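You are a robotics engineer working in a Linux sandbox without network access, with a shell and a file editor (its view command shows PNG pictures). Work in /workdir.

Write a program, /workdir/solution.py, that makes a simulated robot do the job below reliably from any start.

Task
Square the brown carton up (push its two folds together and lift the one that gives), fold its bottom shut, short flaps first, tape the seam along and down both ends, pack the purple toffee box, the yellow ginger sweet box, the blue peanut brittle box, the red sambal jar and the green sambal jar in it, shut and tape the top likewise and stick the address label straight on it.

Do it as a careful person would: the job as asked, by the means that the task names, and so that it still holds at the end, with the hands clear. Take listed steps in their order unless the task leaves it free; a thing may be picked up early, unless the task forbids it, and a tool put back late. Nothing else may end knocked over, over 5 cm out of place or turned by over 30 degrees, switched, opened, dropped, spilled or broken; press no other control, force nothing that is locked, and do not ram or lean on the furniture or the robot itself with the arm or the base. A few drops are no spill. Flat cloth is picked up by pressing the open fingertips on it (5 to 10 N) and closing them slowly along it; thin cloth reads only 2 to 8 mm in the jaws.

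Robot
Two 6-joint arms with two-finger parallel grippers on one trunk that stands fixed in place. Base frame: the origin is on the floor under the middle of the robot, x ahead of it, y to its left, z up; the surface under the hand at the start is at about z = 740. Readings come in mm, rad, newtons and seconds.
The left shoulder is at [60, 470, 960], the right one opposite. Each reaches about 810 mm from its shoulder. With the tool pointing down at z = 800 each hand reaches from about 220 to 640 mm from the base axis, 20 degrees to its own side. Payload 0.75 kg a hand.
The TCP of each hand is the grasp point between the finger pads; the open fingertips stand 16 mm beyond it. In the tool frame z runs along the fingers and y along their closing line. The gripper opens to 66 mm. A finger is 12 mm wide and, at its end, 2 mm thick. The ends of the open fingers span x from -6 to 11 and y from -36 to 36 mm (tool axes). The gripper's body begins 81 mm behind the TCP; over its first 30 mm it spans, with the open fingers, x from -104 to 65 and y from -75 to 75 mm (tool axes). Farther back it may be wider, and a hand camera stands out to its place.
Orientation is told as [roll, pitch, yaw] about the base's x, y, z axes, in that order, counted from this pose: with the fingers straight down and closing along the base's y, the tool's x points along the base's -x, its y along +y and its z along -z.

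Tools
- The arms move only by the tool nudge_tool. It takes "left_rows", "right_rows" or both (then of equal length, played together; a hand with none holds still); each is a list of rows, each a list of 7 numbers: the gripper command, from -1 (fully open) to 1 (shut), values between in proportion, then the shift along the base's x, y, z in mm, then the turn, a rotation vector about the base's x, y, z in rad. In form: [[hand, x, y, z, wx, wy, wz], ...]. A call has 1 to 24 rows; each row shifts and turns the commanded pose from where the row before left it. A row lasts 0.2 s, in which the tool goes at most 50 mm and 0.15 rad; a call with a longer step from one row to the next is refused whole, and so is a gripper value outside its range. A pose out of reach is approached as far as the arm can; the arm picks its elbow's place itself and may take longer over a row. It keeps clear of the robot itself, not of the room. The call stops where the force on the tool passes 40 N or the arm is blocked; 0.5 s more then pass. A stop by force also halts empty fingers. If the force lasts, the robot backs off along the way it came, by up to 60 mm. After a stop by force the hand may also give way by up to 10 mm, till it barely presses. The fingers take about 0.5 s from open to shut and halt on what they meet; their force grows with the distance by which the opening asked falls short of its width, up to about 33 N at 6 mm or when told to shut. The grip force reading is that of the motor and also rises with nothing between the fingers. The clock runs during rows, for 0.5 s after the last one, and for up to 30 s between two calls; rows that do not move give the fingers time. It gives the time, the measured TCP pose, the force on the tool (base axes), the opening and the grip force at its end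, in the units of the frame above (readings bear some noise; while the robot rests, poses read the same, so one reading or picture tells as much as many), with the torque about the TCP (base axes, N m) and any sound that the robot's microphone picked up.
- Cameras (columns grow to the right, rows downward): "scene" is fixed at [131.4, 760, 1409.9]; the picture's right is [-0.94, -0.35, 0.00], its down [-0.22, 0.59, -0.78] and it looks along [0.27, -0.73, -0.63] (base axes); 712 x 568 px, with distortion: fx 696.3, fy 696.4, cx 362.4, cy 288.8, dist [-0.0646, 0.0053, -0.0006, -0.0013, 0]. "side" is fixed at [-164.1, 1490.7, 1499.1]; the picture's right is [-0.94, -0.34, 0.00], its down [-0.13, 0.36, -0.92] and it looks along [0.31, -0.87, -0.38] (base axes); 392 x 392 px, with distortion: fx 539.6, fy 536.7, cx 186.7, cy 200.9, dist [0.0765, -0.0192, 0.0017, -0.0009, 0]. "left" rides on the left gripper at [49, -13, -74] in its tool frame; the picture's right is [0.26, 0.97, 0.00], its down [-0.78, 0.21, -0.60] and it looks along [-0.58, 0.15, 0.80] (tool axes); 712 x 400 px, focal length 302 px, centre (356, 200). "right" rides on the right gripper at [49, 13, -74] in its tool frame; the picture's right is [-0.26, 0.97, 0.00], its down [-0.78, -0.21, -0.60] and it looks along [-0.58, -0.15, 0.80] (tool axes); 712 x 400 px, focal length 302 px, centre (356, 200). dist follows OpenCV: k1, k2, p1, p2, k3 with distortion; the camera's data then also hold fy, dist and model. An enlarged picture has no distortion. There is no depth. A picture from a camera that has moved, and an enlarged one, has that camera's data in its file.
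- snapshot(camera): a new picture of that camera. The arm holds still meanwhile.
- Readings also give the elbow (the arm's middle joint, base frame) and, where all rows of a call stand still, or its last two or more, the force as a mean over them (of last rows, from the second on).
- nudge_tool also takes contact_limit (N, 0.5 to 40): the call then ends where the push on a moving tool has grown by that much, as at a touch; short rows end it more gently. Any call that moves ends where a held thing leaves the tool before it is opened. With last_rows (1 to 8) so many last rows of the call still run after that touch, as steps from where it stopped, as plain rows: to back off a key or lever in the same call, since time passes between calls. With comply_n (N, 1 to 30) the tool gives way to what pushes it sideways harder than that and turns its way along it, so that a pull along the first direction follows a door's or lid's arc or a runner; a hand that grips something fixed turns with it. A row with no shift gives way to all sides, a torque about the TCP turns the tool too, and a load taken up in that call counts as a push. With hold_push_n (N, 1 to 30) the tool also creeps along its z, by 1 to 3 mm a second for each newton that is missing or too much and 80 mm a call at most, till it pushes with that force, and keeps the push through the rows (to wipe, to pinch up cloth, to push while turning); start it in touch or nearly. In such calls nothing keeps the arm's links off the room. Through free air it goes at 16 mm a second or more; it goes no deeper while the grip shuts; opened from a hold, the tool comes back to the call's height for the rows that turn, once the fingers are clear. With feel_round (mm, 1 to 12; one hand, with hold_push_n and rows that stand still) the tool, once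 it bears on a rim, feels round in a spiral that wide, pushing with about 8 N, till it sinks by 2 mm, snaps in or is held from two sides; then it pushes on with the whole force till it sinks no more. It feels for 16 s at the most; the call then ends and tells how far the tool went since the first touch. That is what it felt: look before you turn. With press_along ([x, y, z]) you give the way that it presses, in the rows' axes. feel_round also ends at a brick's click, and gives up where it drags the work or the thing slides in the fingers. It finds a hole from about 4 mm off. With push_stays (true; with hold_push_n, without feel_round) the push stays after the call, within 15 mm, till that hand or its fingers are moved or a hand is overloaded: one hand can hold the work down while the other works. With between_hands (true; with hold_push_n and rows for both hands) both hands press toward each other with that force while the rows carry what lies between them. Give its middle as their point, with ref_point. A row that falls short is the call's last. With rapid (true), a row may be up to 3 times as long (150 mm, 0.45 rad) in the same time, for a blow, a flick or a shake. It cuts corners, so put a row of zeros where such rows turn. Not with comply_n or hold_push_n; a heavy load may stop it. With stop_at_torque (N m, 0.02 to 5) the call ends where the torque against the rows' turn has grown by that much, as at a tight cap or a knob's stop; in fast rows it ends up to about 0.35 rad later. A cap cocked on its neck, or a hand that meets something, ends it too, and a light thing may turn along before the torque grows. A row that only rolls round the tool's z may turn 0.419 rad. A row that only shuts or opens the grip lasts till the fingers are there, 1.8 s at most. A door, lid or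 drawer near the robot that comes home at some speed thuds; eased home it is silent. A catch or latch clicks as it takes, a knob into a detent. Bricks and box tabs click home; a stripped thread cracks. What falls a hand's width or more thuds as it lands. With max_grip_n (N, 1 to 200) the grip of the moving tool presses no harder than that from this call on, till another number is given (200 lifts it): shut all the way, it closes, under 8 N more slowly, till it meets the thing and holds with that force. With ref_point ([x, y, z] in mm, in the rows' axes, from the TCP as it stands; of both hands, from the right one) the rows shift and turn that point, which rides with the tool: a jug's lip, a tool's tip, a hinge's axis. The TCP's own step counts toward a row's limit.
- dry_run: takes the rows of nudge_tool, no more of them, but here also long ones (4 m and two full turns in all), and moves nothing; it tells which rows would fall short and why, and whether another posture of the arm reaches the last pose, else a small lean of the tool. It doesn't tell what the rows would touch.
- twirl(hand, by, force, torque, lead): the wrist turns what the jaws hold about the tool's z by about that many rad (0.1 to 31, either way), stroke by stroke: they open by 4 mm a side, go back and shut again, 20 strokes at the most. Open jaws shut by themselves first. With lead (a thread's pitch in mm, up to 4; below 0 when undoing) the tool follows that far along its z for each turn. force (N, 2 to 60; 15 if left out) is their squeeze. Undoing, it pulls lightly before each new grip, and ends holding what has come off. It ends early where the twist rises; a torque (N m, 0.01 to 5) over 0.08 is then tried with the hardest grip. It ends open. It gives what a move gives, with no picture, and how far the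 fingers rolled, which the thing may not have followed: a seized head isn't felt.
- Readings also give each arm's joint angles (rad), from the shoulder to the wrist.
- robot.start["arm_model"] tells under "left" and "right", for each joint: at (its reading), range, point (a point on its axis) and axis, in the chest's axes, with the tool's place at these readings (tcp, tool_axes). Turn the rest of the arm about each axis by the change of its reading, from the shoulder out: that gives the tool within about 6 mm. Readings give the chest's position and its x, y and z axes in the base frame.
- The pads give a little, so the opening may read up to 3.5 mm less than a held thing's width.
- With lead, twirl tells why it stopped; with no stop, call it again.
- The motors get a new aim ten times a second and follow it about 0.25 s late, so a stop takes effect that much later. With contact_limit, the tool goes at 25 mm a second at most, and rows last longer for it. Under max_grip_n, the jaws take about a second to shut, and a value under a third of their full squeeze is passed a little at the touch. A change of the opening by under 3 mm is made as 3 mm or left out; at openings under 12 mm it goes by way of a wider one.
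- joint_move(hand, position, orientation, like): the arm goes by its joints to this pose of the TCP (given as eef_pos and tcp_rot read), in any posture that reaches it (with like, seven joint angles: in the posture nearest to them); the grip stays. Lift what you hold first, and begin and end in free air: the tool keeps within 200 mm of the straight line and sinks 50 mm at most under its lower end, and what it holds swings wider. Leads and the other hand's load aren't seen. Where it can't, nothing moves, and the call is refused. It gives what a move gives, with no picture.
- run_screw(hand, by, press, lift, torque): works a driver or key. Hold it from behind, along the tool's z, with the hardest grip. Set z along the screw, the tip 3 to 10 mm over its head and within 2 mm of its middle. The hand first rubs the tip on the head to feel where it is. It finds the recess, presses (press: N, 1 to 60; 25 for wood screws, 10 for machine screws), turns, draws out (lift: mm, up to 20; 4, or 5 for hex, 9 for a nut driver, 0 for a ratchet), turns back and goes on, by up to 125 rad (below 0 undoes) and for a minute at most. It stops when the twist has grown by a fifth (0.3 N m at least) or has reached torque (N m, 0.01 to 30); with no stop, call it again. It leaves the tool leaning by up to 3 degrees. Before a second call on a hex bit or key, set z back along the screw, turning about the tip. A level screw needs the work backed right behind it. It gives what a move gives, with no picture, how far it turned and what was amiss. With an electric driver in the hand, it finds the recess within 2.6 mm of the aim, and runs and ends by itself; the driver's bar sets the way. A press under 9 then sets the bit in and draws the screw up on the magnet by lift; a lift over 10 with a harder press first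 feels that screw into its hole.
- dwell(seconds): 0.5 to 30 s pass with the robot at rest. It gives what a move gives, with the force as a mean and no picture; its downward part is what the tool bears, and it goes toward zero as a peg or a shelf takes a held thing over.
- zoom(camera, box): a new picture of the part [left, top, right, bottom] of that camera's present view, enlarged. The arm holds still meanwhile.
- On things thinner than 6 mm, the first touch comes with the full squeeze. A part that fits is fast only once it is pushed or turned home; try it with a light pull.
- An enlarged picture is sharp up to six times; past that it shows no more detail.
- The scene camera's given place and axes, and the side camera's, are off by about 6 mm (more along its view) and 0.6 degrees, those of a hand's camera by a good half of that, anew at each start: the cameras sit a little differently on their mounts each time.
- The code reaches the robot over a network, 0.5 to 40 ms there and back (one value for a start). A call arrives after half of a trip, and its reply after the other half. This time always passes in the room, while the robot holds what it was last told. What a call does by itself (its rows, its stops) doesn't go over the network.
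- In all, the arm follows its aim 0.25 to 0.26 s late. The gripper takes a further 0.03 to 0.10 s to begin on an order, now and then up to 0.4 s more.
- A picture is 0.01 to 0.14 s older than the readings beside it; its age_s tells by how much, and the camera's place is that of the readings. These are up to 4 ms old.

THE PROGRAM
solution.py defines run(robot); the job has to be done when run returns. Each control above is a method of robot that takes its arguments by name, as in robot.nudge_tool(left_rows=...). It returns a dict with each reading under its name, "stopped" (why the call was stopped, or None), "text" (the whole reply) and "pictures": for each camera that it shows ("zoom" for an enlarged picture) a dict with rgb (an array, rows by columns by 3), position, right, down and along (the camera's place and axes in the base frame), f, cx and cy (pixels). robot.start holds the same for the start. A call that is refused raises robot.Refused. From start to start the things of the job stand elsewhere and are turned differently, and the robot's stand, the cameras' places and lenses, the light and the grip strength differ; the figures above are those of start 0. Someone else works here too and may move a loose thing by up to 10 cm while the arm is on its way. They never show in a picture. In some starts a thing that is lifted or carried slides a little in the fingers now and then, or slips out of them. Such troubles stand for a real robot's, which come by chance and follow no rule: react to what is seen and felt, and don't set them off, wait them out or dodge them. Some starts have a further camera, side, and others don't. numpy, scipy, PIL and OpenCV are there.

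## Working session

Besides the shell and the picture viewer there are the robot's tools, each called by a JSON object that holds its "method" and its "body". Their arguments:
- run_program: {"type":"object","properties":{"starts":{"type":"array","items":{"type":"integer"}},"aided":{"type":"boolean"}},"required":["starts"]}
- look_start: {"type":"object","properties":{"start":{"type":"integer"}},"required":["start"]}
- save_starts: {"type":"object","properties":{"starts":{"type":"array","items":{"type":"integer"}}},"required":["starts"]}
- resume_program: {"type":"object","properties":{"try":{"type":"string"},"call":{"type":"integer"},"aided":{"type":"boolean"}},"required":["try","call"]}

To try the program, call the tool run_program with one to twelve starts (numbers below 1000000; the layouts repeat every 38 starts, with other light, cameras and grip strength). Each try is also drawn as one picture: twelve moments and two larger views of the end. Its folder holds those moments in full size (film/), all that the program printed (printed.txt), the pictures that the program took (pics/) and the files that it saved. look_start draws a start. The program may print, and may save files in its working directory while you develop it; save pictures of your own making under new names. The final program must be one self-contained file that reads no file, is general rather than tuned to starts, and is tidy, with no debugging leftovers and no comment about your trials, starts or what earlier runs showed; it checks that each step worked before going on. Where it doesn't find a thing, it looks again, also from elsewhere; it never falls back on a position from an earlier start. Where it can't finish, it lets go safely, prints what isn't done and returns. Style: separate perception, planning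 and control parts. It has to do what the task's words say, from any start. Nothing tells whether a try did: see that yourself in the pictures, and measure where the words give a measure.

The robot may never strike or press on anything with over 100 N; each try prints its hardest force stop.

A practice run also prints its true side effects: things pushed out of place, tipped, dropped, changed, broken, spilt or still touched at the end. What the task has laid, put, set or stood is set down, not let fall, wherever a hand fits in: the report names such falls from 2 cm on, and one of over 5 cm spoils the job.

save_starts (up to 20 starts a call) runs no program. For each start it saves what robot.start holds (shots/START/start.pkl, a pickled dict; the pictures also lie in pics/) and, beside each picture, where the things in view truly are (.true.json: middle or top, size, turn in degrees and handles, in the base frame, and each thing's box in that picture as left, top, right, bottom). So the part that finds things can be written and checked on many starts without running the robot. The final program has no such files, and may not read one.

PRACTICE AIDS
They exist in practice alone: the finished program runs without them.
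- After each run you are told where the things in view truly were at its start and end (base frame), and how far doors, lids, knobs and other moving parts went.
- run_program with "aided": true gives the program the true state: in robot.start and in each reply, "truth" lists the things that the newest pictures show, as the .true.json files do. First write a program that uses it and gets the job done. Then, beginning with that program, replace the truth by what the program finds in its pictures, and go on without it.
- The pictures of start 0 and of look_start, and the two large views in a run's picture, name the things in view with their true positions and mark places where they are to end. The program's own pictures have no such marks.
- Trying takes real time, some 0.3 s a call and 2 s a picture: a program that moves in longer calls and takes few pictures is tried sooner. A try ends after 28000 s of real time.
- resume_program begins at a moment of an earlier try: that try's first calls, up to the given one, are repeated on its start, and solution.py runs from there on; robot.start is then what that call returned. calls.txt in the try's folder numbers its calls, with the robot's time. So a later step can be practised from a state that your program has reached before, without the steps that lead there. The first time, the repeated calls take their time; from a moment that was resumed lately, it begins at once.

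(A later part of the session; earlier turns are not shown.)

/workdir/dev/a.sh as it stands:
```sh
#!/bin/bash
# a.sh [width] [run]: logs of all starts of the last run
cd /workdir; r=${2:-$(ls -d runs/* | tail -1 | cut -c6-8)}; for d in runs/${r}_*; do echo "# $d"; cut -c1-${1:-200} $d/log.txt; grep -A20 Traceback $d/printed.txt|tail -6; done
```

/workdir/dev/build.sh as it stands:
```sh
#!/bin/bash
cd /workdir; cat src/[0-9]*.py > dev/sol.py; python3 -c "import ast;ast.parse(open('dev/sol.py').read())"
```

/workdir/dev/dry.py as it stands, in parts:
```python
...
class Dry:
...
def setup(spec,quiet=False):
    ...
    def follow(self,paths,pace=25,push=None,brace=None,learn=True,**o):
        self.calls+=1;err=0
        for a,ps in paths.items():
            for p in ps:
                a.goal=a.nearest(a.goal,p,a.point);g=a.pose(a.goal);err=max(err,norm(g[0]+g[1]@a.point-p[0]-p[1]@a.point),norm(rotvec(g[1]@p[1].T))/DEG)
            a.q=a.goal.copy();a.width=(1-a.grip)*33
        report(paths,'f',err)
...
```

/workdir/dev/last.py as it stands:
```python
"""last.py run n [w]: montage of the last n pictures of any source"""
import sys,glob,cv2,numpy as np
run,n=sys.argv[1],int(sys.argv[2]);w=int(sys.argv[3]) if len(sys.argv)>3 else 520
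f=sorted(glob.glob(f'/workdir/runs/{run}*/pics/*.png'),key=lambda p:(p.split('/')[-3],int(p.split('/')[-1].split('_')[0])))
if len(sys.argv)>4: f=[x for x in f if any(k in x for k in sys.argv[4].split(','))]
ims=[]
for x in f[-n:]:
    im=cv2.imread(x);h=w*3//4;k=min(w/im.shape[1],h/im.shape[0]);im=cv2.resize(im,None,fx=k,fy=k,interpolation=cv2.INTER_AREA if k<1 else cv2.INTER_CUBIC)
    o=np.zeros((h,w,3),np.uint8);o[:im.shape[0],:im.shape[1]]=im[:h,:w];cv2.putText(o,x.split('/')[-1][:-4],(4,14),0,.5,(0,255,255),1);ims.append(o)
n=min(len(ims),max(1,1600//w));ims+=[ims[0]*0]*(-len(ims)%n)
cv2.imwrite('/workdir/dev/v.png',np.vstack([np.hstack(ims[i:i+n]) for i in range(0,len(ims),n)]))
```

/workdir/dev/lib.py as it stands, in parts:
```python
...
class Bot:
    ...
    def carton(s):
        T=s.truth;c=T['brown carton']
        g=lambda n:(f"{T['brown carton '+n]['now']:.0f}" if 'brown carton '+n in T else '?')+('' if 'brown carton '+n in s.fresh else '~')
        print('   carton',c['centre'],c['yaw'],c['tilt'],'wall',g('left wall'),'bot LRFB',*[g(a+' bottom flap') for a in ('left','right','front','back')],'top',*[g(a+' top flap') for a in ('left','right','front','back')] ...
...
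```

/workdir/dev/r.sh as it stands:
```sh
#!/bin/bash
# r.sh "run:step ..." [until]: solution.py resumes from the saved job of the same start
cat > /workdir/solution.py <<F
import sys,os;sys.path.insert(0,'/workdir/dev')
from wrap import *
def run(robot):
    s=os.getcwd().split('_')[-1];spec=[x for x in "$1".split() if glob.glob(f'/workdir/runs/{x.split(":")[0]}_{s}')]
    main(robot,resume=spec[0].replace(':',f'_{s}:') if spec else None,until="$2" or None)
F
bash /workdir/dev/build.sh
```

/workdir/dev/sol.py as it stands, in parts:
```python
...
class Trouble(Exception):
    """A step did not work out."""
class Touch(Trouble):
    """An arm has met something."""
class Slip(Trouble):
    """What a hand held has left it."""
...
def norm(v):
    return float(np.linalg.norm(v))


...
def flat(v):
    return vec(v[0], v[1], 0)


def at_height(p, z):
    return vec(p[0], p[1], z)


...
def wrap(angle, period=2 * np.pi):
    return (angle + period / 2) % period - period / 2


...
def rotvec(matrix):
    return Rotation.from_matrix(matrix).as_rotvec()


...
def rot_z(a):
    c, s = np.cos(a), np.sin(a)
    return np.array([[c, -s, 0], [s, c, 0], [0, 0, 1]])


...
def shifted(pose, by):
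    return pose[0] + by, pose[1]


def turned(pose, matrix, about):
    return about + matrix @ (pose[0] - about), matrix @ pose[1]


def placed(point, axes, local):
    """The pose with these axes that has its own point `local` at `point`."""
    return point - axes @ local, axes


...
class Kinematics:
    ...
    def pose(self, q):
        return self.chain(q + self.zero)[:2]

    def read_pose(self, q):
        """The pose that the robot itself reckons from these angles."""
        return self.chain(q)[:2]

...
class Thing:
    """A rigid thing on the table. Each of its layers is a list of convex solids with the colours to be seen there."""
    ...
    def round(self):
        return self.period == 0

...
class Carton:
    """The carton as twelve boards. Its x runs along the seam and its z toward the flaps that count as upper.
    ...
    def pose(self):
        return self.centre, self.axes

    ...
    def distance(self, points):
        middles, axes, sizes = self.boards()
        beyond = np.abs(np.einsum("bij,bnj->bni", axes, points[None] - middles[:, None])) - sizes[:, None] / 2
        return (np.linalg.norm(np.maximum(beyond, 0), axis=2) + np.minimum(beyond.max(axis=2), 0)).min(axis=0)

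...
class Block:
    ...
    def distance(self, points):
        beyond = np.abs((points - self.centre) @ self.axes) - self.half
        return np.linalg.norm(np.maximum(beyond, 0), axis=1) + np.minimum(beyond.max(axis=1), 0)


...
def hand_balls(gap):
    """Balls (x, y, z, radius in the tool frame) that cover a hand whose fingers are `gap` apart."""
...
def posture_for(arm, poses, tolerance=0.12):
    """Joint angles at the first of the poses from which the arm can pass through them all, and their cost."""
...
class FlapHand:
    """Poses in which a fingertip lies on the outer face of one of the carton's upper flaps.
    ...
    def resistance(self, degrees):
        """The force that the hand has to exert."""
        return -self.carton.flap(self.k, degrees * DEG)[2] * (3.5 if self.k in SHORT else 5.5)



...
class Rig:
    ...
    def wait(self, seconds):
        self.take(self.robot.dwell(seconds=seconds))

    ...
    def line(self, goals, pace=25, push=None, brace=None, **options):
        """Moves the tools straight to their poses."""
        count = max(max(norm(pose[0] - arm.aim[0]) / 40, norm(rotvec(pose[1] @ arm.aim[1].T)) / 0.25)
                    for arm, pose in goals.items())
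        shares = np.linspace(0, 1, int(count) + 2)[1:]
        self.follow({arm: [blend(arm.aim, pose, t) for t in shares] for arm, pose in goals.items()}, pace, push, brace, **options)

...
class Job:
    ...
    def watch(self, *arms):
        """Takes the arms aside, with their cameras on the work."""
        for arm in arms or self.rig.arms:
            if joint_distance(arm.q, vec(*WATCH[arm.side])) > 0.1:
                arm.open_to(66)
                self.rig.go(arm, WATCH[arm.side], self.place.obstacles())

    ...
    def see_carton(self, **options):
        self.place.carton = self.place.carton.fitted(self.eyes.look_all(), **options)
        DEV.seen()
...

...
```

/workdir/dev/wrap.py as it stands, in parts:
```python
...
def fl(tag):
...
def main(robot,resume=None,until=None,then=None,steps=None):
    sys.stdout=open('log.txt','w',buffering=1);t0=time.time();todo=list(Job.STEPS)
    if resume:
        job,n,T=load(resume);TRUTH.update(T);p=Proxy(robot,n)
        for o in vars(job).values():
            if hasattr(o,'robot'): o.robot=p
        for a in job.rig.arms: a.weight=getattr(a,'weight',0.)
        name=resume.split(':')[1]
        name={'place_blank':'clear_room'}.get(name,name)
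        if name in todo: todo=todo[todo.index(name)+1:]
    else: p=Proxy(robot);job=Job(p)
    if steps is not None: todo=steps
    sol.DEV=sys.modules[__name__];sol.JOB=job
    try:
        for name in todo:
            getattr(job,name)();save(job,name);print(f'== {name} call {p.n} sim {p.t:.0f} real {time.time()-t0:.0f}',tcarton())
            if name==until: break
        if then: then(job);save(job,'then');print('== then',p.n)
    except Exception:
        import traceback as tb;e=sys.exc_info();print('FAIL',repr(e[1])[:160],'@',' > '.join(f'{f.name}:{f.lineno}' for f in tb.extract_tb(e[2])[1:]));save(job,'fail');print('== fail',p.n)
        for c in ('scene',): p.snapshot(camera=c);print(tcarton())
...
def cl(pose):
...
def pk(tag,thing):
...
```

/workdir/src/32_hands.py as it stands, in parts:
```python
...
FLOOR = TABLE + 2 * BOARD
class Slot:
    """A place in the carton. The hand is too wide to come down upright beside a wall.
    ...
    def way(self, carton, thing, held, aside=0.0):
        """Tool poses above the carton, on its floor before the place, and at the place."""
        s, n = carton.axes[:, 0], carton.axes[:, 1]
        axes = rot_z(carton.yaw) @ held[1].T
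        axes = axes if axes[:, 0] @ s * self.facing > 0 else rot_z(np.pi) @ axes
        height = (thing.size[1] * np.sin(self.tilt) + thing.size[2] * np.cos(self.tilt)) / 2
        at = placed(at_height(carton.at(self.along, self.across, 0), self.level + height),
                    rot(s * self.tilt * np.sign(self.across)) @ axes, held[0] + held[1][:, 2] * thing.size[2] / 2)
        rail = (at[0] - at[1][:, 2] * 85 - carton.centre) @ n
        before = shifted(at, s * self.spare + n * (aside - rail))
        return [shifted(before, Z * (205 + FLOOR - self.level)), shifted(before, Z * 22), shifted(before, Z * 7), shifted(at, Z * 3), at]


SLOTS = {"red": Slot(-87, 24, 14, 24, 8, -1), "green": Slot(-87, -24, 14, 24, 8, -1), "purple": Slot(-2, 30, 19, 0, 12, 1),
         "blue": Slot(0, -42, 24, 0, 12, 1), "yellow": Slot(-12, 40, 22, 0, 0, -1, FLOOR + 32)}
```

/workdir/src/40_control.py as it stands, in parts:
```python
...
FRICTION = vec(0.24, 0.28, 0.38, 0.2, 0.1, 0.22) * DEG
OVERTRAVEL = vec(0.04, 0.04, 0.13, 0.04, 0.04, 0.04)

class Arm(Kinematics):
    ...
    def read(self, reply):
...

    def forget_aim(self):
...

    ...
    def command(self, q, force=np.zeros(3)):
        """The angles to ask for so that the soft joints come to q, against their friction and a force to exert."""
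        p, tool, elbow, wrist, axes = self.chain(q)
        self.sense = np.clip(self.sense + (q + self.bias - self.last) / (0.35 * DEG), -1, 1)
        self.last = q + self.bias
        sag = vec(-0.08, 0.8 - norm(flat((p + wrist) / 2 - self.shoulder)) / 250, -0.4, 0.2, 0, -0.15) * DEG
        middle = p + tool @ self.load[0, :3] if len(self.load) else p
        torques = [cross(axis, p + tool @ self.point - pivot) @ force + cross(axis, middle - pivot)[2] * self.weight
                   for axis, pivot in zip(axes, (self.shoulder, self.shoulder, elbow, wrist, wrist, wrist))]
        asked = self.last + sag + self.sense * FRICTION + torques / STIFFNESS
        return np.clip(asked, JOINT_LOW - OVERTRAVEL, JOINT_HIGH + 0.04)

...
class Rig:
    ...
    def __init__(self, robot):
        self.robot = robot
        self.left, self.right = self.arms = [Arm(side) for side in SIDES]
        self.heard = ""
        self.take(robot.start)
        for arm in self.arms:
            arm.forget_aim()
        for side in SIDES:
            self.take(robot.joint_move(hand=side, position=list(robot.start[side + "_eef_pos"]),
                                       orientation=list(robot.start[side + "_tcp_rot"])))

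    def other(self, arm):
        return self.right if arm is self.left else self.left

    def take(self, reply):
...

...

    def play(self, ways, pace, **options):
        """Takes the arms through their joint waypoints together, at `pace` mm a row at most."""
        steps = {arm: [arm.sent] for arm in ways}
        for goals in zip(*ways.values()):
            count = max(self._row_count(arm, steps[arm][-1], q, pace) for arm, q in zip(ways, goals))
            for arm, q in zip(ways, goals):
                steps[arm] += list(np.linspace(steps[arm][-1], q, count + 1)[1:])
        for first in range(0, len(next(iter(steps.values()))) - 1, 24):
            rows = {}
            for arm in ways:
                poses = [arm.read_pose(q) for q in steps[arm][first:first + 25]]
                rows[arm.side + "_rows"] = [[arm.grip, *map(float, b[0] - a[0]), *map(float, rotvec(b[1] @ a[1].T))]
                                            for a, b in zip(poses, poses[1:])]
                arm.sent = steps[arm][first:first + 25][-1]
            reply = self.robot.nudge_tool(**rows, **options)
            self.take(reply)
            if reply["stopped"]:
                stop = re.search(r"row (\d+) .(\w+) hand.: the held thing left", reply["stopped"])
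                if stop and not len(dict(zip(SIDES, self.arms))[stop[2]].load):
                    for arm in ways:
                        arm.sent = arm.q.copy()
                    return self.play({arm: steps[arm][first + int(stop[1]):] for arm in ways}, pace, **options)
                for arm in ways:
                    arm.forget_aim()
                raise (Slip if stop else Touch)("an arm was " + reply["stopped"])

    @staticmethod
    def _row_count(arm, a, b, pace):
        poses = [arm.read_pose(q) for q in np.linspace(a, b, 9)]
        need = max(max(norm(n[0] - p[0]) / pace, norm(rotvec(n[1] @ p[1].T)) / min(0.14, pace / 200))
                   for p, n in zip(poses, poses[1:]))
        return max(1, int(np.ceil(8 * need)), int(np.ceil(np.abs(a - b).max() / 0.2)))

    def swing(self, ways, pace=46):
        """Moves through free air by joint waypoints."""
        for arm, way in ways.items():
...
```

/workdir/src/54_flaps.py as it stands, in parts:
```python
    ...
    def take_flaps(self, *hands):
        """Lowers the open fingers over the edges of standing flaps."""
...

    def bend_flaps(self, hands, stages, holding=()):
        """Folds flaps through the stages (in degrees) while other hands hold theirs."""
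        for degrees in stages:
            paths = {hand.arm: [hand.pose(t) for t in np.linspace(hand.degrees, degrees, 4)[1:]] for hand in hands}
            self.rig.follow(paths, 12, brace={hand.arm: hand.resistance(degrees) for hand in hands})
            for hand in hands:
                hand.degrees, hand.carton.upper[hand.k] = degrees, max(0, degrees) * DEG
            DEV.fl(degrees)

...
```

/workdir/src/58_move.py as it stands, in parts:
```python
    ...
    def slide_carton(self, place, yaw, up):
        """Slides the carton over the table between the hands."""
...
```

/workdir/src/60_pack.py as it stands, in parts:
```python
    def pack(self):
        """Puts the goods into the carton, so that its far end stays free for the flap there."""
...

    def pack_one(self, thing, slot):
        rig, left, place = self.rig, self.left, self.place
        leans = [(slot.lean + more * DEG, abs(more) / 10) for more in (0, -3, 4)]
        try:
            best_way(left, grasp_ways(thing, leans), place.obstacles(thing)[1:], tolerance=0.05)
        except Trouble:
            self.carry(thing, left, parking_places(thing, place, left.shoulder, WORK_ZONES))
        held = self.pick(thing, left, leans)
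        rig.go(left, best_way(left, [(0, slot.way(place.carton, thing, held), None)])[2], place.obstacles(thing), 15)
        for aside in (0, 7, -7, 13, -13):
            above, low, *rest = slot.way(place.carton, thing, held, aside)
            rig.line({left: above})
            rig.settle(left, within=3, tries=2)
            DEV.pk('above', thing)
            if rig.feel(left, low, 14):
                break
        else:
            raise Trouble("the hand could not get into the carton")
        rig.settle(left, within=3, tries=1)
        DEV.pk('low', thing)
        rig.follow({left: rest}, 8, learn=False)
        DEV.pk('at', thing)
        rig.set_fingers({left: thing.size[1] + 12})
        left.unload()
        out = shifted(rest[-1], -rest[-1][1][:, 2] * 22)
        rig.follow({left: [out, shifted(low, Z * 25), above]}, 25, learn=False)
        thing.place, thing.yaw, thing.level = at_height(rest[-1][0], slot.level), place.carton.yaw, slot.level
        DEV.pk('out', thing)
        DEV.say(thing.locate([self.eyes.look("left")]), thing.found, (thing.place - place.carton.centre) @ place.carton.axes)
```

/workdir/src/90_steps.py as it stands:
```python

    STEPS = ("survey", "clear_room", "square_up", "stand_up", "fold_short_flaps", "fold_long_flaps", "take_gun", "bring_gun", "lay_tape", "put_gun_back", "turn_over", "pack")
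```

```bash
cd /workdir; python3 - <<'E'
s=open('src/40_control.py').read()
s=s.replace("OVERTRAVEL = vec(0.04, 0.04, 0.13, 0.04, 0.04, 0.04)","OVERTRAVEL = vec(0, 0, 0.13, 0, 0, 0)")
s=s.replace("JOINT_LOW - OVERTRAVEL, JOINT_HIGH + 0.04)","JOINT_LOW - OVERTRAVEL, JOINT_HIGH)")
i=s.index("        for arm in self.arms:\n            arm.forget_aim()\n        for side");j=s.index("    def other(self")
s=s[:i]+"        self.regain(*self.arms)\n\n"+s[j:]
i=s.index("    def play(self");j=s.index("    @staticmethod\n    def _row_count")
s=s[:i]+'''    def regain(self, *arms):
        """Tells the arms to be where they are, so that their commanded poses are known."""
        for arm in arms:
            arm.forget_aim()
            sent = arm.command(arm.q)
            p, axes = arm.read_pose(sent)
            angles = Rotation.from_matrix(axes * (-1, 1, -1)).as_euler("xyz")
            try:
                self.take(self.robot.joint_move(hand=arm.side, position=p.tolist(), orientation=angles.tolist(),
                                                like=np.insert(sent, 2, 0).tolist()))
                arm.sent = sent
            except self.robot.Refused:
                pass

    def play(self, ways, pace, tries=3, **options):
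        """Takes the arms through their joint waypoints together, at `pace` mm a row at most."""
        steps = {arm: [arm.sent] for arm in ways}
        for goals in zip(*ways.values()):
            count = max(self._row_count(arm, steps[arm][-1], q, pace) for arm, q in zip(ways, goals))
            for arm, q in zip(ways, goals):
                steps[arm] += list(np.linspace(steps[arm][-1], q, count + 1)[1:])
        for first in range(0, len(next(iter(steps.values()))) - 1, 24):
            rows = {}
            for arm in ways:
                poses = [arm.read_pose(q) for q in steps[arm][first:first + 25]]
                rows[arm.side + "_rows"] = [[arm.grip, *map(float, b[0] - a[0]), *map(float, rotvec(b[1] @ a[1].T))]
                                            for a, b in zip(poses, poses[1:])]
                arm.sent = steps[arm][first:first + 25][-1]
            reply = self.robot.nudge_tool(**rows, **options)
            self.take(reply)
            stopped = reply["stopped"] or ""
            slip = re.search(r"row (\\d+) .(\\w+) hand.: the held thing left", stopped)
            short = re.search(r"row (\\d+): [^;]*; short by (?!0\\.)", reply["text"])
            if not stopped and not short:
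                continue
            aims = {arm: (arm.goal, arm.bias) for arm in ways}
            self.regain(*ways)
            if slip and len(self.arm(slip[2]).load):
                raise Slip("the " + slip[2] + " hand has lost what it held")
            if stopped and not slip or not tries:
                raise Touch("an arm could not go on: " + (stopped or "it is at the end of its reach"))
            for arm in ways:
                arm.goal, arm.bias = aims[arm]
            inset = 0.03 * (4 - tries) * (not slip)
            rest = {arm: np.clip(steps[arm][first + int((slip or short)[1]):], JOINT_LOW - OVERTRAVEL + inset, JOINT_HIGH - inset)
                    for arm in ways}
            return self.play(rest, pace, tries - 1, **options)

'''+s[j:]
s=s.replace('''    def other(self, arm):''','''    def arm(self, side):
        return self.arms[SIDES.index(side)]

    def other(self, arm):''')
open('src/40_control.py','w').write(s)
s=open('src/32_hands.py').read()
s=s.replace("Slot(-87, 24, 14, 24, 8, -1)","Slot(-87, 37, 22, 24, 8, -1)").replace("Slot(-87, -24, 14, 24, 8, -1)","Slot(-87, -37, 22, 24, 8, -1)")
open('src/32_hands.py','w').write(s)
s=open('src/60_pack.py').read()
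s=s.replace("        DEV.pk('out', thing)\n","").replace("            DEV.pk('above', thing)\n","")
open('src/60_pack.py','w').write(s)
E
dev/r.sh "085:turn_over"; cd dev; python3 - <<'E' | grep -B1 -A4 "^s" | grep -v "body[12][0-9][0-9] link[23]"
from dry import *
j=setup('085_start26:turn_over'); j.fake=47
Thing.found=0
j.pack()
E
```

```text
Traceback (most recent call last):
  File "<stdin>", line 4, in <module>
  File "/workdir/dev/sol.py", line 1771, in pack
    self.pack_one(next(thing for thing in self.place.goods if thing.name.startswith(colour)), slot)
    ~~~~~~~~~~~~~^^^^^^^^^^^^^^^^^^^^^^^^^^^^^^^^^^^^^^^^^^^^^^^^^^^^^^^^^^^^^^^^^^^^^^^^^^^^^^^^^^
  File "/workdir/dev/sol.py", line 1781, in pack_one
    rig.go(left, best_way(left, [(0, slot.way(place.carton, thing, held), None)])[2], place.obstacles(thing), 15)
                 ~~~~~~~~^^^^^^^^^^^^^^^^^^^^^^^^^^^^^^^^^^^^^^^^^^^^^^^^^^^^^^^^
  File "/workdir/dev/sol.py", line 828, in best_way
    raise Trouble("no way for the hand to get there")
sol.Trouble: no way for the hand to get there
```

```bash
cd /workdir; python3 - <<'E'
s=open('src/32_hands.py').read()
i=s.index('        height = (thing.size[1] * np.sin(self.tilt)');j=s.index('SLOTS = {')
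s=s[:i]+'''        height = (thing.size[1] * np.sin(self.tilt) + thing.size[2] * np.cos(self.tilt)) / 2
        middle, tilt = at_height(carton.at(self.along, self.across, 0), self.level + height), s * self.tilt * np.sign(self.across)
        at = placed(middle, rot(tilt) @ axes, held[0] + held[1][:, 2] * thing.size[2] / 2)
        offset = s * self.spare + n * (aside - (at[0] - at[1][:, 2] * 85 - carton.centre) @ n)
        above = shifted(turned(at, rot(-tilt * 0.8), middle), offset + Z * (205 + FLOOR - self.level))
        return [above] + [shifted(at, offset + Z * lift) for lift in (120, 22, 7)] + [shifted(at, Z * 3), at]


'''+s[j:]
open('src/32_hands.py','w').write(s)
s=open('src/60_pack.py').read()
s=s.replace("above, low, *rest =","above, entry, low, *rest =").replace("            rig.line({left: above})\n","            rig.line({left: entry})\n")
s=s.replace("[out, shifted(low, Z * 25), above]","[out, shifted(low, Z * 25), entry, above]")
open('src/60_pack.py','w').write(s)
E
dev/r.sh "085:turn_over"; cd dev; python3 - <<'E' | grep -v "body[12][0-9][0-9] link[23]"
from dry import *
j=setup('085_start26:turn_over'); j.fake=47
Thing.found=0
j.pack()
E
```

```text
f l q[ 54  47  50  11 112  60] mg0.18 body35 link131 st151 ob241 apart438
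f l q[54 53 57 10 99 58] mg0.24 body7 link63 st137 ob227 apart465
f l q[54 54 60 10 95 58] mg0.23 body0 link50 st135 ob227 apart472
s2 l q[ 53  42  40  25 106  57] mg0.28 body129 link191 st162 ob156 apart414
f l q[49 32 76 35 72 34] mg0.61 body35 link134 st159 ob75 apart463
f l q[49 41 81 38 61 26] mg0.46 body7 link50 st147 ob10 apart490
f l q[50 42 83 40 58 24] mg0.43 body0 link31 st139 ob6 apart494
f l q[ 53  41  42  25 105  57] mg0.31 body129 link193 st164 ob178 apart416
f l q[  53   48   48   -9   98 -127] mg0.34 body28 link129 st149 ob65 apart440
f l q[  53   54   55   -9   85 -124] mg0.23 body6 link61 st135 ob14 apart470
f l q[  54   54   59   -9   81 -123] mg0.22 body4 link48 st134 ob2 apart473
s1 l q[ 16  36  80 -14  68 110] mg0.55 body142 link197 st178 ob76 apart762
f l q[ 16  42  82 -15  60 113] mg0.44 body142 link169 st167 ob48 apart776
f l q[ 16  44  82 -15  58 113] mg0.40 body141 link162 st163 ob47 apart780
f l q[ 16  36  80 -14  68 110] mg0.55 body142 link197 st178 ob57 apart762
s3 l q[  52   44   37    4   94 -127] mg0.22 body130 link183 st158 ob150 apart414
f l q[  47   33   77   21   52 -141] mg0.53 body23 link129 st180 ob71 apart475
f l q[  47   41   81   25   39 -148] mg0.42 body7 link44 st163 ob16 apart503
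f l q[  49   43   83   26   36 -149] mg0.41 body6 link25 st147 ob9 apart505
f l q[  52   43   39    4   92 -127] mg0.25 body131 link186 st160 ob173 apart415
f l q[ 55  44  48 -11 104  54] mg0.33 body53 link153 st156 ob90 apart428
f l q[ 55  50  58 -10  89  57] mg0.31 body7 link87 st145 ob6 apart454
f l q[ 55  50  61 -10  86  58] mg0.29 body10 link72 st143 ob-7 apart463
```

{"method": "resume_program", "body": {"try": "085_start26", "call": 337, "aided": true}}

```text
start 26: the program ran to its end; ended at 590 s after 111 calls; force stops 0; side effects: none; picture: runs/088_start26/film.png
truly, at the start (base frame, mm): brown carton middle [465.0, 85.0, 742.0], turned -90.0 degrees; purple toffee box middle [489.0, 298.0, 756.0], turned -166.0 degrees; brown carton inside top [420.0, 85.0, 828.0], turned -90.0 degrees; yellow ginger sweet box middle [442.0, 471.0, 755.0], turned 134.0 degrees; blue peanut brittle box middle [679.0, 365.0, 757.0], turned 179.0 degrees; red sambal jar middle [332.0, 299.0, 770.0], turned 37.0 degrees; green sambal jar middle [319.0, 446.0, 770.0], turned -176.0 degrees; address label middle [685.0, -250.0, 815.0], turned -90.0 degrees; brown carton back bottom flap middle [371.0, -85.0, 752.0], turned to 0.0 degrees (shut 90.0, open 0.0); brown carton front bottom flap middle [371.0, 85.0, 742.0], turned to 0.0 degrees (shut 90.0, open 0.0); brown carton left bottom flap middle [375.0, 120.0, 749.0], turned to 0.0 degrees (shut 90.0, open 0.0); brown carton back wall middle [465.0, -85.0, 752.0], turned to 178.0 degrees (shut 90.0, open 0.0); brown carton left wall middle [465.0, 120.0, 749.0], turned to 2.0 degrees (shut 90.0, open 0.0); brown carton back top flap middle [559.0, -85.0, 752.0], turned to 0.0 degrees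 (shut 90.0, open 0.0); brown carton front top flap middle [559.0, 85.0, 742.0], turned to 0.0 degrees (shut 90.0, open 0.0); brown carton left top flap middle [555.0, 120.0, 749.0], turned to 0.0 degrees (shut 90.0, open 0.0)
truly, at the end (base frame, mm): brown carton middle [390.0, -30.0, 792.0], turned 180.0 degrees; purple toffee box middle [389.0, 92.0, 763.0], turned -177.0 degrees; brown carton inside top [391.0, 57.0, 748.0], turned 180.0 degrees; yellow ginger sweet box middle [372.0, 100.0, 794.0], turned -178.0 degrees; blue peanut brittle box middle [385.0, 11.0, 765.0], turned 2.0 degrees; red sambal jar middle [302.0, 108.0, 777.0], turned 173.0 degrees; green sambal jar middle [307.0, 8.0, 777.0], turned -163.0 degrees; address label middle [685.0, -250.0, 815.0], turned -90.0 degrees; brown carton back top flap middle [386.0, 143.0, 886.0], turned to 0.9 degrees (shut 90.0, open 0.0); brown carton right top flap middle [266.0, 58.0, 882.0], turned to 0.1 degrees (shut 90.0, open 0.0); brown carton front top flap middle [390.0, -30.0, 886.0], turned to 0.4 degrees (shut 90.0, open 0.0); brown carton left top flap middle [510.0, 56.0, 882.0], turned to -0.0 degrees (shut 90.0, open 0.0); brown carton back wall middle [386.0, 144.0, 792.0], turned to 92.1 degrees (shut 90.0, open 0.0); brown carton right wall middle [266.0, 58.0, 792.0], turned to 87.9 degrees (shut 90.0, open 0.0); brown carton left wall middle [510.0, 56.0, 792.0], turned to 87.9 degrees (shut 90.0, open 0.0); brown carton back bottom flap middle [385.0, 101.0, 742.0], turned to 90.2 degrees (shut 90.0, open 0.0)
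truly, parts that move: brown carton back bottom flap turns from 90 (shut) to 0 (open) degrees: 0 at the start, 0 to 90.2 on the way, 90.2 at the end; brown carton front bottom flap turns from 90 (shut) to 0 (open) degrees: 0 at the start, 0 to 90.2 on the way, 90.2 at the end; brown carton left bottom flap turns from 90 (shut) to 0 (open) degrees: 0 at the start, 0 to 89.9 on the way, 89.9 at the end; brown carton back wall turns from 90 (shut) to 0 (open) degrees: 178 at the start, 92.1 to 178 on the way, 92.1 at the end; brown carton left wall turns from 90 (shut) to 0 (open) degrees: 2 at the start, 2 to 87.9 on the way, 87.9 at the end; brown carton back top flap turns from 90 (shut) to 0 (open) degrees: 0 at the start, 0 to 0.9 on the way, 0.9 at the end; brown carton front top flap turns from 90 (shut) to 0 (open) degrees: 0 at the start, 0 to 0.4 on the way, 0.4 at the end; brown carton left top flap turns from 90 (shut) to 0 (open) degrees: 0 at the start, 0 to 0 on the way, -0 at the end
```

```bash
cd /workdir; dev/a.sh; python3 dev/last.py 088 2 700 left
```

```text
# runs/088_start26
  red  low L[-90  33  12]m[1 1 1]F[0 0 0] w49 [-77  31  12] 175.0 22  T[390, -30, 792] 180/90
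  red  at L[-95  39 -10]m[-2 -2  1]F[ 3 -4  4] w49 [-82  36 -10] 175.0 22  T[390, -30, 792] 180/90
   True (np.float64(2372.0), np.float64(0.9910173386254439)) [-84.3  51.  -46.8]
  gree low L[-86 -35  14]m[-2  0 -2]F[ 0 -1  0] w49 [-73 -37  15] -173.0 22  T[390, -30, 792] 180/90
  gree at L[-97 -38  -9]m[ 1  1 -1]F[ 1 -1  0] w49 [-85 -41  -9] -174.0 22  T[390, -30, 792] 180/90
   True (np.float64(2179.0), np.float64(0.9967978042086002)) [-83.4 -44.7 -46.8]
  purp low L[12 33 -8]m[ 1  0 -2]F[ 0  0 -1] w47 [12 27 -1] -179.0 19  T[390, -30, 792] 180/90
  purp at L[  6  36 -31]m[-6 -3  0]F[ 4 -2  4] w47 [  6  30 -24] -178.0 19  T[390, -30, 792] 180/90
   True (np.float64(2385.0), np.float64(0.8583768220262732)) [  2.6  36.1 -46.8]
  blue low L[ 16 -42  -6]m[-1  0 -3]F[0 0 0] w44 [ 16 -42   4] 2.0 24  T[390, -30, 792] 180/90
  blue at L[  0 -48 -30]m[3 2 0]F[ 1  0 -1] w44 [  0 -48 -21] 2.0 24  T[390, -30, 792] 180/90
   True (np.float64(1871.0), np.float64(0.800153953328824)) [ -4.3 -44.4 -46.8]
  yell low L[-13  36  25]m[-1  2 -2]F[ 0 -1 -1] w49 [-8 30 32] -178.0 22  T[390, -30, 792] 180/90
  yell at L[-16  41   2]m[3 2 0]F[ 1 -3  6] w49 [-11  35   8] -179.0 22  T[390, -30, 792] 180/90
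   True (np.float64(2169.9999651908875), np.float64(0.7482758590474848)) [-14.1  45.1 -14.8]
== pack call 448 sim 590 real 268 T[390, -30, 792] 180/90 w88,88 B 90~ 90~ 90~ 90 T -0 0 0 1
```

View /workdir/dev/v.png

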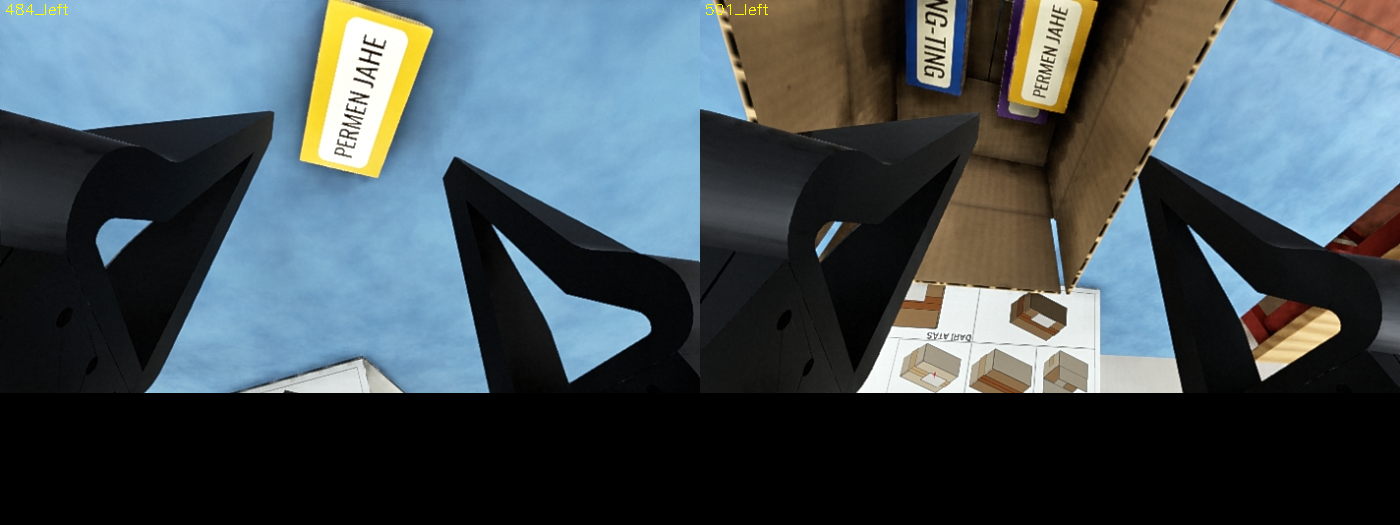

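```bash
cd /workdir; python3 - <<'E'
s=open('src/54_flaps.py').read()
i=s.index('    def bend_flaps')
s=s[:i]+'''    def bend_flaps(self, hands, stages):
        """Folds flaps through the stages, given in degrees."""
        for degrees in stages:
            paths = {hand.arm: [hand.pose(t) for t in np.linspace(hand.degrees, degrees, 4)[1:]] for hand in hands}
            self.rig.follow(paths, 12, brace={hand.arm: hand.resistance(degrees) for hand in hands})
            for hand in hands:
                hand.degrees, hand.carton.upper[hand.k] = degrees, max(0, degrees) * DEG
            DEV.fl(degrees)

    def crease(self, hand):
        """Bends a short flap so far beyond shut that it will stay down."""
        self.bend_flaps([hand], (115, 135, OVER, OVER))
        self.rig.wait(8)

    def leave_flaps(self, *hands):
        self.rig.follow({hand.arm: [hand.pose(t) for t in np.linspace(hand.degrees, 78, 4)[1:]] + [shifted(hand.pose(78), Z * 75)]
                         for hand in hands})
        for hand in hands:
            hand.carton.upper[hand.k] = 86 * DEG

    def fold_short_flaps(self, near_offset, far_offset):
        carton = self.place.carton
        carton.upper[:], carton.corner = 0, np.pi / 2
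        stances = np.array([(0, 14, 12), (60, 25, 15), (95, 27, 18), (148, -2, 18)])
        near = FlapHand(self.left, carton, 0, 32, near_offset, stances, -1)
        far = FlapHand(self.right, carton, 1, 32, far_offset, stances * (1, 1, -1), -1)
        self.take_flaps(near, far)
        self.bend_flaps([near, far], (20, 45, 70, 88))
        self.crease(far)
        return near, far

    def long_flap_hands(self, offset):
        carton = self.place.carton
        return (FlapHand(self.right, carton, 2, 36, offset, ((0, 0, 24), (40, 12, 28), (90, 30, 30)), -1),
                FlapHand(self.left, carton, 3, 38, -60, ((0, 0, -28), (40, 12, -28), (90, 26, -28))))

    def straddle(self, back):
        """Leaves the left hand holding both long flaps down, astride the seam."""
        rig, left, right, carton = self.rig, self.left, self.right, self.place.carton
        rig.follow({left: [back.pose(90, 66, 0)]}, 6, brace={left: -Z * 8})
        DEV.fl('both')
        rig.follow({right: [shifted(right.aim, Z * 30), shifted(right.aim, Z * 90 + carton.axes @ (50, -50, 0))], left: [left.aim] * 2},
                   12, brace={left: -Z * 14})
        carton.upper[:] = np.pi / 2
        DEV.fl('end')

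    def shut_bottom(self):
        """Both short flaps are creased to stay down, and the hands fold the long ones against each other."""
        near, far = self.fold_short_flaps(-9, 9)
        self.bend_flaps([far], (95,))
        self.crease(near)
        self.leave_flaps(near, far)
        self.see_carton()
        front, back = self.long_flap_hands(-35)
        self.take_flaps(back, front)
        self.bend_flaps([front, back], (15, 35, 55, 72, 88, 90))
        self.straddle(back)

    def shut_top(self):
        """The goods leave no room to crease the near flap, so it is held until a long flap lies on it."""
        rig, left, right = self.rig, self.left, self.right
        near, far = self.fold_short_flaps(26, 0)
        self.leave_flaps(far)
        self.bend_flaps([near], (100,))
        front, back = self.long_flap_hands(0)
        self.take_flaps(front)
        self.bend_flaps([front], (15, 35, 55, 72, 88, 90))
        rig.follow({right: [right.aim]}, brace={right: -Z * 13})
        rig.follow({left: [near.pose(92), shifted(near.pose(90), Z * 30), shifted(near.pose(90), Z * 100)]})
        near.carton.upper[0] = np.pi / 2
        DEV.fl('left off')
        self.take_flaps(back)
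        self.bend_flaps([back], (15, 35, 55, 72, 88, 90))
        self.straddle(back)
'''
open('src/54_flaps.py','w').write(s)
s=open('src/58_move.py').read()
s+='''
    def bring_back(self):
        """Slides the packed carton to where the hands can shut and tape it."""
        for _ in range(3):
            self.slide_carton(WORK_PLACE, WORK_YAW, 14)
            self.watch()
            carton = self.see_carton(reach=20)
            if norm(flat(carton.centre - WORK_PLACE)) < 18 and abs(carton.yaw - WORK_YAW) < 6 * DEG:
                return
        raise Trouble("the packed carton could not be put in place")
'''
open('src/58_move.py','w').write(s)
open('src/90_steps.py','w').write('''
    STEPS = ("survey", "clear_room", "square_up", "stand_up", "shut_bottom", "take_gun", "bring_gun", "lay_tape", "put_gun_back", "turn_over", "pack", "bring_back", "shut_top")
''')
E
dev/r.sh "088:pack"; cd dev; python3 - <<'E'
from dry import *
j=setup('088_start26:pack'); j.fake=3
j.bring_back();print('--');j.shut_top()
E
```

```text
s3 l q[ 27  21 132  93  39  36] mg0.73 body51 link174 st130 ob38 apart690
s1 r q[ 36  38  98  64  55 -18] mg0.51 body47 link171 st172 ob44 apart230
f l q[ 31  22 129  95  37  38] mg0.78 body26 link153 st131 ob14 r q[ 39  40  94  64  55 -14] mg0.48 body23 link149 st168 ob22 apart180
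f l q[ 31  22 129  95  37  38] mg0.78 body26 link153 st131 ob14 r q[ 39  40  94  64  55 -14] mg0.48 body22 link149 st168 ob22 apart180
f l q[32 36 99 67 51 56] mg0.53 body-23 link89 st174 ob-4 r q[ 38  27 120  89  40 -29] mg0.69 body85 link208 st134 ob71 apart180
f l q[36 60 50 51 76 71] mg0.12 body-36 link4 st125 ob19 r q[ 40  20 138 126  33 -50] mg0.63 body132 link243 st101 ob117 apart180
f l q[33 61 49 50 79 70] mg0.10 body51 link148 st124 ob11 r q[ 39  17 143 128  35 -54] mg0.54 body47 link172 st86 ob136 apart230
s1 l q[  9 -14  85  -4  72 -76] mg0.89 body445 link503 st223 ob446 apart627
s4 r q[-13 -13  96   6 101 -49] mg0.37 body349 link413 st223 ob539 apart761
--
s1 l q[ 58  22  79   8  60 -73] mg0.78 body94 link223 st197 ob137 apart418
s1 r q[ 27  35  59  16  82 -27] mg0.57 body94 link190 st178 ob238 apart174
f l q[ 58  26  81   9  54 -74] mg0.72 body52 link187 st185 ob96 r q[ 28  35  66  16  75 -28] mg0.56 body52 link156 st178 ob204 apart158
f l q[ 57  30  74   9  53 -75] mg0.64 body43 link172 st184 ob96 r q[ 30  33  71  20  72 -28] mg0.60 body43 link153 st181 ob184 apart109
f l q[ 56  33  74   9  47 -75] mg0.59 body26 link152 st179 ob86 r q[ 31  32  75  25  70 -31] mg0.61 body26 link138 st182 ob164 apart85
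f l q[ 55  36  75  11  40 -77] mg0.55 body3 link127 st174 ob72 r q[ 31  33  80  30  66 -36] mg0.59 body-0 link115 st180 ob142 apart59
f l q[ 55  38  76  14  36 -79] mg0.51 body-6 link108 st171 ob59 r q[ 31  34  83  33  62 -40] mg0.58 body-13 link97 st179 ob127 apart52
f r q[ 35  33  89  25  49 -35] mg0.59 body-14 link82 st180 ob108 apart52
f r q[ 38  34  92  13  40 -23] mg0.58 body-14 link69 st179 ob105 apart52
f r q[ 40  34  93   2  35 -13] mg0.57 body-13 link60 st177 ob107 apart45
f r q[ 40  34  93   2  35 -13] mg0.57 body-13 link60 st177 ob107 apart45
f r q[ 31  28  75  29  74 -31] mg0.67 body63 link171 st188 ob192 apart66
f l q[ 54  40  74  16  37 -82] mg0.47 body-19 link95 st166 ob49 apart64
s1 r q[35 18 88 22 83 70] mg0.70 body79 link198 st204 ob196 apart75
f r q[35 22 90 22 77 67] mg0.79 body38 link161 st198 ob164 apart65
f r q[35 25 85 25 75 67] mg0.73 body41 link156 st193 ob155 apart59
f r q[35 26 85 29 70 65] mg0.71 body29 link151 st191 ob148 apart50
f r q[34 27 88 34 63 61] mg0.69 body22 link158 st190 ob138 apart38
f r q[34 28 93 40 55 55] mg0.69 body32 link174 st189 ob124 apart32
f r q[33 28 98 48 48 47] mg0.68 body33 link176 st189 ob112 apart29
f r q[33 28 98 49 47 46] mg0.68 body40 link175 st189 ob110 apart29
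f r q[33 28 98 49 47 46] mg0.68 body41 link175 st189 ob110 apart29
f l q[ 55  32  67  12  50 -75] mg0.62 body73 link187 st182 ob144 apart55
s1 l q[55 26 76 -8 50 19] mg0.72 body74 link202 st192 ob145 apart104
f l q[ 56  28  80 -10  44  22] mg0.67 body38 link170 st188 ob109 apart86
f l q[58 29 78 -6 43 21] mg0.66 body41 link170 st186 ob112 apart76
f l q[58 30 79  1 40 16] mg0.65 body35 link165 st185 ob105 apart72
f l q[57 31 80  9 36  9] mg0.62 body31 link166 st183 ob90 apart68
f l q[57 33 82 18 33  1] mg0.60 body38 link175 st179 ob74 apart62
f l q[55 34 83 28 30 -9] mg0.57 body41 link183 st172 ob59 apart62
f l q[ 55  35  84  30  30 -11] mg0.57 body50 link186 st172 ob58 apart61
f l q[ 64  39  74 -16  41  34] mg0.49 body56 link190 st149 ob58 apart33
f r q[24 15 99 42 61 50] mg0.91 body145 link267 st207 ob218 l q[ 64  39  74 -16  41  34] mg0.49 body56 link190 st149 ob58 apart87
```

```bash
cd /workdir/dev; python3 - <<'E'
from dry import *
j=setup('088_start26:pack',True)
c=j.place.carton=Carton(WORK_PLACE+Z*54,rot_z(WORK_YAW),np.pi/2)
def body(h,d):
    P=h.pose(d);b=hand_balls(32);p=P[0]+b[:,:3]@P[1].T;cl=c.distance(p)-b[:,3];return cl[10:].min(),cl[4:10].min()
for k,arm,sg in((0,j.left,1),(1,j.right,-1)):
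  for flip in(-1,1):
    for off in ((-9,18,24) if k==0 else (9,0)):
      for sl in (18,10,0,-8):
        if k==1 and (flip==1 or sl<10): continue
        st=np.array([(0,14,12*sl/18),(60,25,15*sl/18),(95,27,sl),(148,-2,sl)])*(1,1,sg)
        h=FlapHand(arm,c,k,32,off,st,flip);o=[]
        for d in (45,70,88,100)+((135,148) if k else ()):
            c.upper[:]=0;c.upper[:2]=88*DEG;c.upper[k]=d*DEG;o.append(body(h,d)[0])
        w=[]
        if k==0:
          for f in range(0,91,15):
            c.upper[2]=f*DEG;c.upper[3]=-1.5;c.upper[0]=2.5;w.append(min(body(h,100)))
        print(k,flip,off,sl,np.round(o),np.round(min(w)) if w else '',np.round(posture_for(arm,[h.pose(d) for d in (0,45,100)])[1],2))
E
```

```text
0 -1 -9 18 [29.  6. -4. -5.] -7.0 0.01
0 -1 -9 10 [40. 19. 10.  8.] -9.0 0.0
0 -1 -9 0 [53. 35. 16.  5.] -12.0 0.0
0 -1 -9 -8 [55. 30. 11. -1.] -12.0 0.01
0 -1 18 18 [ 25.  -2.  -9. -16.] 17.0 0.01
0 -1 18 10 [ 32.   6. -16. -18.] 13.0 0.0
0 -1 18 0 [42. 18.  1. -2.] 6.0 0.0
0 -1 18 -8 [ 50.  25.   3. -10.] -10.0 0.0
0 -1 24 18 [ 26.   1.  -6. -19.] 23.0 0.01
0 -1 24 10 [ 32.   6. -14. -13.] 19.0 0.0
0 -1 24 0 [41. 16. -3. -8.] 6.0 0.0
0 -1 24 -8 [ 48.  25.   3. -10.] -10.0 0.0
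0 1 -9 18 [ 40.  14.  -2. -15.] -7.0 0.01
0 1 -9 10 [49. 22.  1. -9.] -9.0 0.0
0 1 -9 0 [45. 22.  9.  4.] -15.0 0.0
0 1 -9 -8 [35. 11. -5. -7.] -12.0 0.0
0 1 18 18 [47. 23.  4. -4.] 17.0 0.01
0 1 18 10 [56. 30.  8. -4.] 13.0 0.0
0 1 18 0 [59. 39. 19.  8.] -4.0 0.0
0 1 18 -8 [48. 29. 22. 15.] -16.0 0.0
0 1 24 18 [44. 21.  6.  1.] 23.0 0.01
0 1 24 10 [52. 30.  9. -2.] 16.0 0.01
0 1 24 0 [62. 40. 19.  8.] 0.0 0.0
0 1 24 -8 [52. 35. 27. 15.] -15.0 0.0
1 -1 9 18 [29.  6. -4. -5. -5. -4.]  0.02
1 -1 9 10 [ 40.  19.  10.   8.  -9. -16.]  0.01
1 -1 0 18 [ 26.  -0. -13. -14. -14. -13.]  0.02
1 -1 0 10 [36. 12.  1. -1. -2. -7.]  0.01
```

```bash
cd /workdir; python3 - <<'E'
s=open('src/54_flaps.py').read()
s=s.replace('''    def fold_short_flaps(self, near_offset, far_offset):
        carton = self.place.carton
        carton.upper[:], carton.corner = 0, np.pi / 2
        stances = np.array([(0, 14, 12), (60, 25, 15), (95, 27, 18), (148, -2, 18)])
        near = FlapHand(self.left, carton, 0, 32, near_offset, stances, -1)
        far = FlapHand(self.right, carton, 1, 32, far_offset, stances * (1, 1, -1), -1)
''','''    def fold_short_flaps(self, offset, slant, flip):
        """Folds both short flaps and creases the far one; the arguments tell how the left hand stands."""
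        carton = self.place.carton
        carton.upper[:], carton.corner = 0, np.pi / 2
        stances = np.array([(0, 14, 12), (60, 25, 15), (95, 27, 18), (148, -2, 18)])
        near = FlapHand(self.left, carton, 0, 32, offset, stances * (1, 1, slant), flip)
        far = FlapHand(self.right, carton, 1, 32, 9, stances * (1, 1, -1), -1)
''')
s=s.replace("self.fold_short_flaps(-9, 9)","self.fold_short_flaps(-9, 1, -1)").replace("self.fold_short_flaps(26, 0)","self.fold_short_flaps(22, 0.4, 1)").replace("self.bend_flaps([near], (100,))","self.bend_flaps([near], (96,))")
open('src/54_flaps.py','w').write(s)
s=open('src/60_pack.py').read()
s=s.replace("        thing.place, thing.yaw, thing.level = at_height(rest","        place.goods.remove(thing)\n        thing.place, thing.yaw, thing.level = at_height(rest")
open('src/60_pack.py','w').write(s)
s=open('dev/wrap.py').read()
s=s.replace("        if name in todo: todo=","        if name=='pack': job.place.goods=[]\n        if name in todo: todo=")
open('dev/wrap.py','w').write(s)
E
dev/r.sh "088:pack"; cd dev; python3 - <<'E' | cut -c1-150 | sed -n '1,2p;6p;11,20p'
from dry import *
j=setup('088_start26:pack',True); j.fake=3;j.place.goods=[]
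j.bring_back();save=j
import dry;k=setup('088_start26:pack');k.place=j.place
for a,b in zip(k.rig.arms,j.rig.arms): a.q=b.q.copy();a.goal=b.goal.copy()
k.shut_top()
E
```

```text
s1 l q[ 61  24  76   0  64 112] mg0.75 body113 link225 st195 ob434 apart434
s1 r q[ 27  37  55  16  84 -26] mg0.53 body95 link189 st175 ob270 apart168
f l q[ 59  37  71  -3  44 113] mg0.52 body33 link131 st172 ob349 r q[ 32  35  77  30  67 -35] mg0.56 body6 link113 st178 ob284 apart51
f r q[ 40  36  90   1  36 -12] mg0.55 body-4 link57 st175 ob273 apart29
f r q[ 32  30  72  29  74 -30] mg0.64 body64 link169 st185 ob310 apart50
f l q[ 58  40  73  -3  38 113] mg0.48 body2 link105 st167 ob338 apart49
s1 r q[35 18 88 22 83 70] mg0.70 body79 link198 st204 ob388 apart74
f r q[35 22 90 22 77 67] mg0.79 body38 link161 st198 ob372 apart69
f r q[35 25 85 25 75 67] mg0.73 body41 link156 st193 ob352 apart53
f r q[35 26 85 29 70 65] mg0.71 body29 link151 st191 ob341 apart39
f r q[34 27 88 34 63 61] mg0.69 body22 link158 st190 ob334 apart30
f r q[34 28 93 40 55 55] mg0.69 body32 link174 st189 ob327 apart27
f r q[33 28 98 48 48 47] mg0.68 body33 link176 st189 ob322 apart25
```

{"method": "resume_program", "body": {"try": "088_start26", "call": 111, "aided": true}}

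```text
start 26: the program ran to its end; ended at 157 s after 3 calls; force stops 1, the hardest at 50 N; side effects: paket is still touched; paket back is still touched; picture: runs/089_start26/film.png
truly, at the start (base frame, mm): brown carton middle [465.0, 85.0, 742.0], turned -90.0 degrees; purple toffee box middle [489.0, 298.0, 756.0], turned -166.0 degrees; brown carton inside top [420.0, 85.0, 828.0], turned -90.0 degrees; yellow ginger sweet box middle [442.0, 471.0, 755.0], turned 134.0 degrees; blue peanut brittle box middle [679.0, 365.0, 757.0], turned 179.0 degrees; red sambal jar middle [332.0, 299.0, 770.0], turned 37.0 degrees; green sambal jar middle [319.0, 446.0, 770.0], turned -176.0 degrees; address label middle [685.0, -250.0, 815.0], turned -90.0 degrees; brown carton back bottom flap middle [371.0, -85.0, 752.0], turned to 0.0 degrees (shut 90.0, open 0.0); brown carton front bottom flap middle [371.0, 85.0, 742.0], turned to 0.0 degrees (shut 90.0, open 0.0); brown carton left bottom flap middle [375.0, 120.0, 749.0], turned to 0.0 degrees (shut 90.0, open 0.0); brown carton back wall middle [465.0, -85.0, 752.0], turned to 178.0 degrees (shut 90.0, open 0.0); brown carton left wall middle [465.0, 120.0, 749.0], turned to 2.0 degrees (shut 90.0, open 0.0); brown carton back top flap middle [559.0, -85.0, 752.0], turned to 0.0 degrees (shut 90.0, open 0.0); brown carton front top flap middle [559.0, 85.0, 742.0], turned to 0.0 degrees (shut 90.0, open 0.0); brown carton left top flap middle [555.0, 120.0, 749.0], turned to 0.0 degrees (shut 90.0, open 0.0)
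truly, at the end (base frame, mm): brown carton middle [421.0, 120.0, 765.0], turned -95.0 degrees; purple toffee box middle [542.0, 531.0, 756.0], turned -90.0 degrees; brown carton inside top [376.0, 115.0, 851.0], turned -95.0 degrees; yellow ginger sweet box middle [442.0, 471.0, 755.0], turned 134.0 degrees; blue peanut brittle box middle [679.0, 365.0, 757.0], turned 179.0 degrees; red sambal jar middle [528.0, 396.0, 770.0], turned 15.0 degrees; green sambal jar middle [319.0, 446.0, 770.0], turned -176.0 degrees; address label middle [685.0, -250.0, 815.0], turned -90.0 degrees; brown carton back wall middle [407.0, -49.0, 758.0], turned to 178.0 degrees (shut 90.0, open 0.0); brown carton left wall middle [424.0, 154.0, 775.0], turned to 2.0 degrees (shut 90.0, open 0.0); brown carton left bottom flap middle [335.0, 162.0, 775.0], turned to 0.3 degrees (shut 90.0, open 0.0); brown carton back bottom flap middle [313.0, -41.0, 758.0], turned to 0.0 degrees (shut 90.0, open 0.0); brown carton back top flap middle [500.0, -57.0, 758.0], turned to 0.0 degrees (shut 90.0, open 0.0); brown carton front bottom flap middle [328.0, 128.0, 765.0], turned to -0.0 degrees (shut 90.0, open 0.0); brown carton left top flap middle [514.0, 147.0, 775.0], turned to 0.3 degrees (shut 90.0, open 0.0); brown carton front top flap middle [515.0, 112.0, 765.0], turned to -0.2 degrees (shut 90.0, open 0.0)
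truly, parts that move: brown carton back bottom flap turns from 90 (shut) to 0 (open) degrees: 0 at the start, 0 to 0 on the way, 0 at the end; brown carton front bottom flap turns from 90 (shut) to 0 (open) degrees: 0 at the start, 0 to 0 on the way, -0 at the end; brown carton left bottom flap turns from 90 (shut) to 0 (open) degrees: 0 at the start, 0 to 0.3 on the way, 0.3 at the end; brown carton back wall turns from 90 (shut) to 0 (open) degrees: 178 at the start, 178 to 178 on the way, 178 at the end; brown carton left wall turns from 90 (shut) to 0 (open) degrees: 2 at the start, 2 to 2 on the way, 2 at the end; brown carton back top flap turns from 90 (shut) to 0 (open) degrees: 0 at the start, 0 to 0 on the way, 0 at the end; brown carton front top flap turns from 90 (shut) to 0 (open) degrees: 0 at the start, -0.2 to 0 on the way, -0.2 at the end; brown carton left top flap turns from 90 (shut) to 0 (open) degrees: 0 at the start, 0 to 0.3 on the way, 0.3 at the end
```

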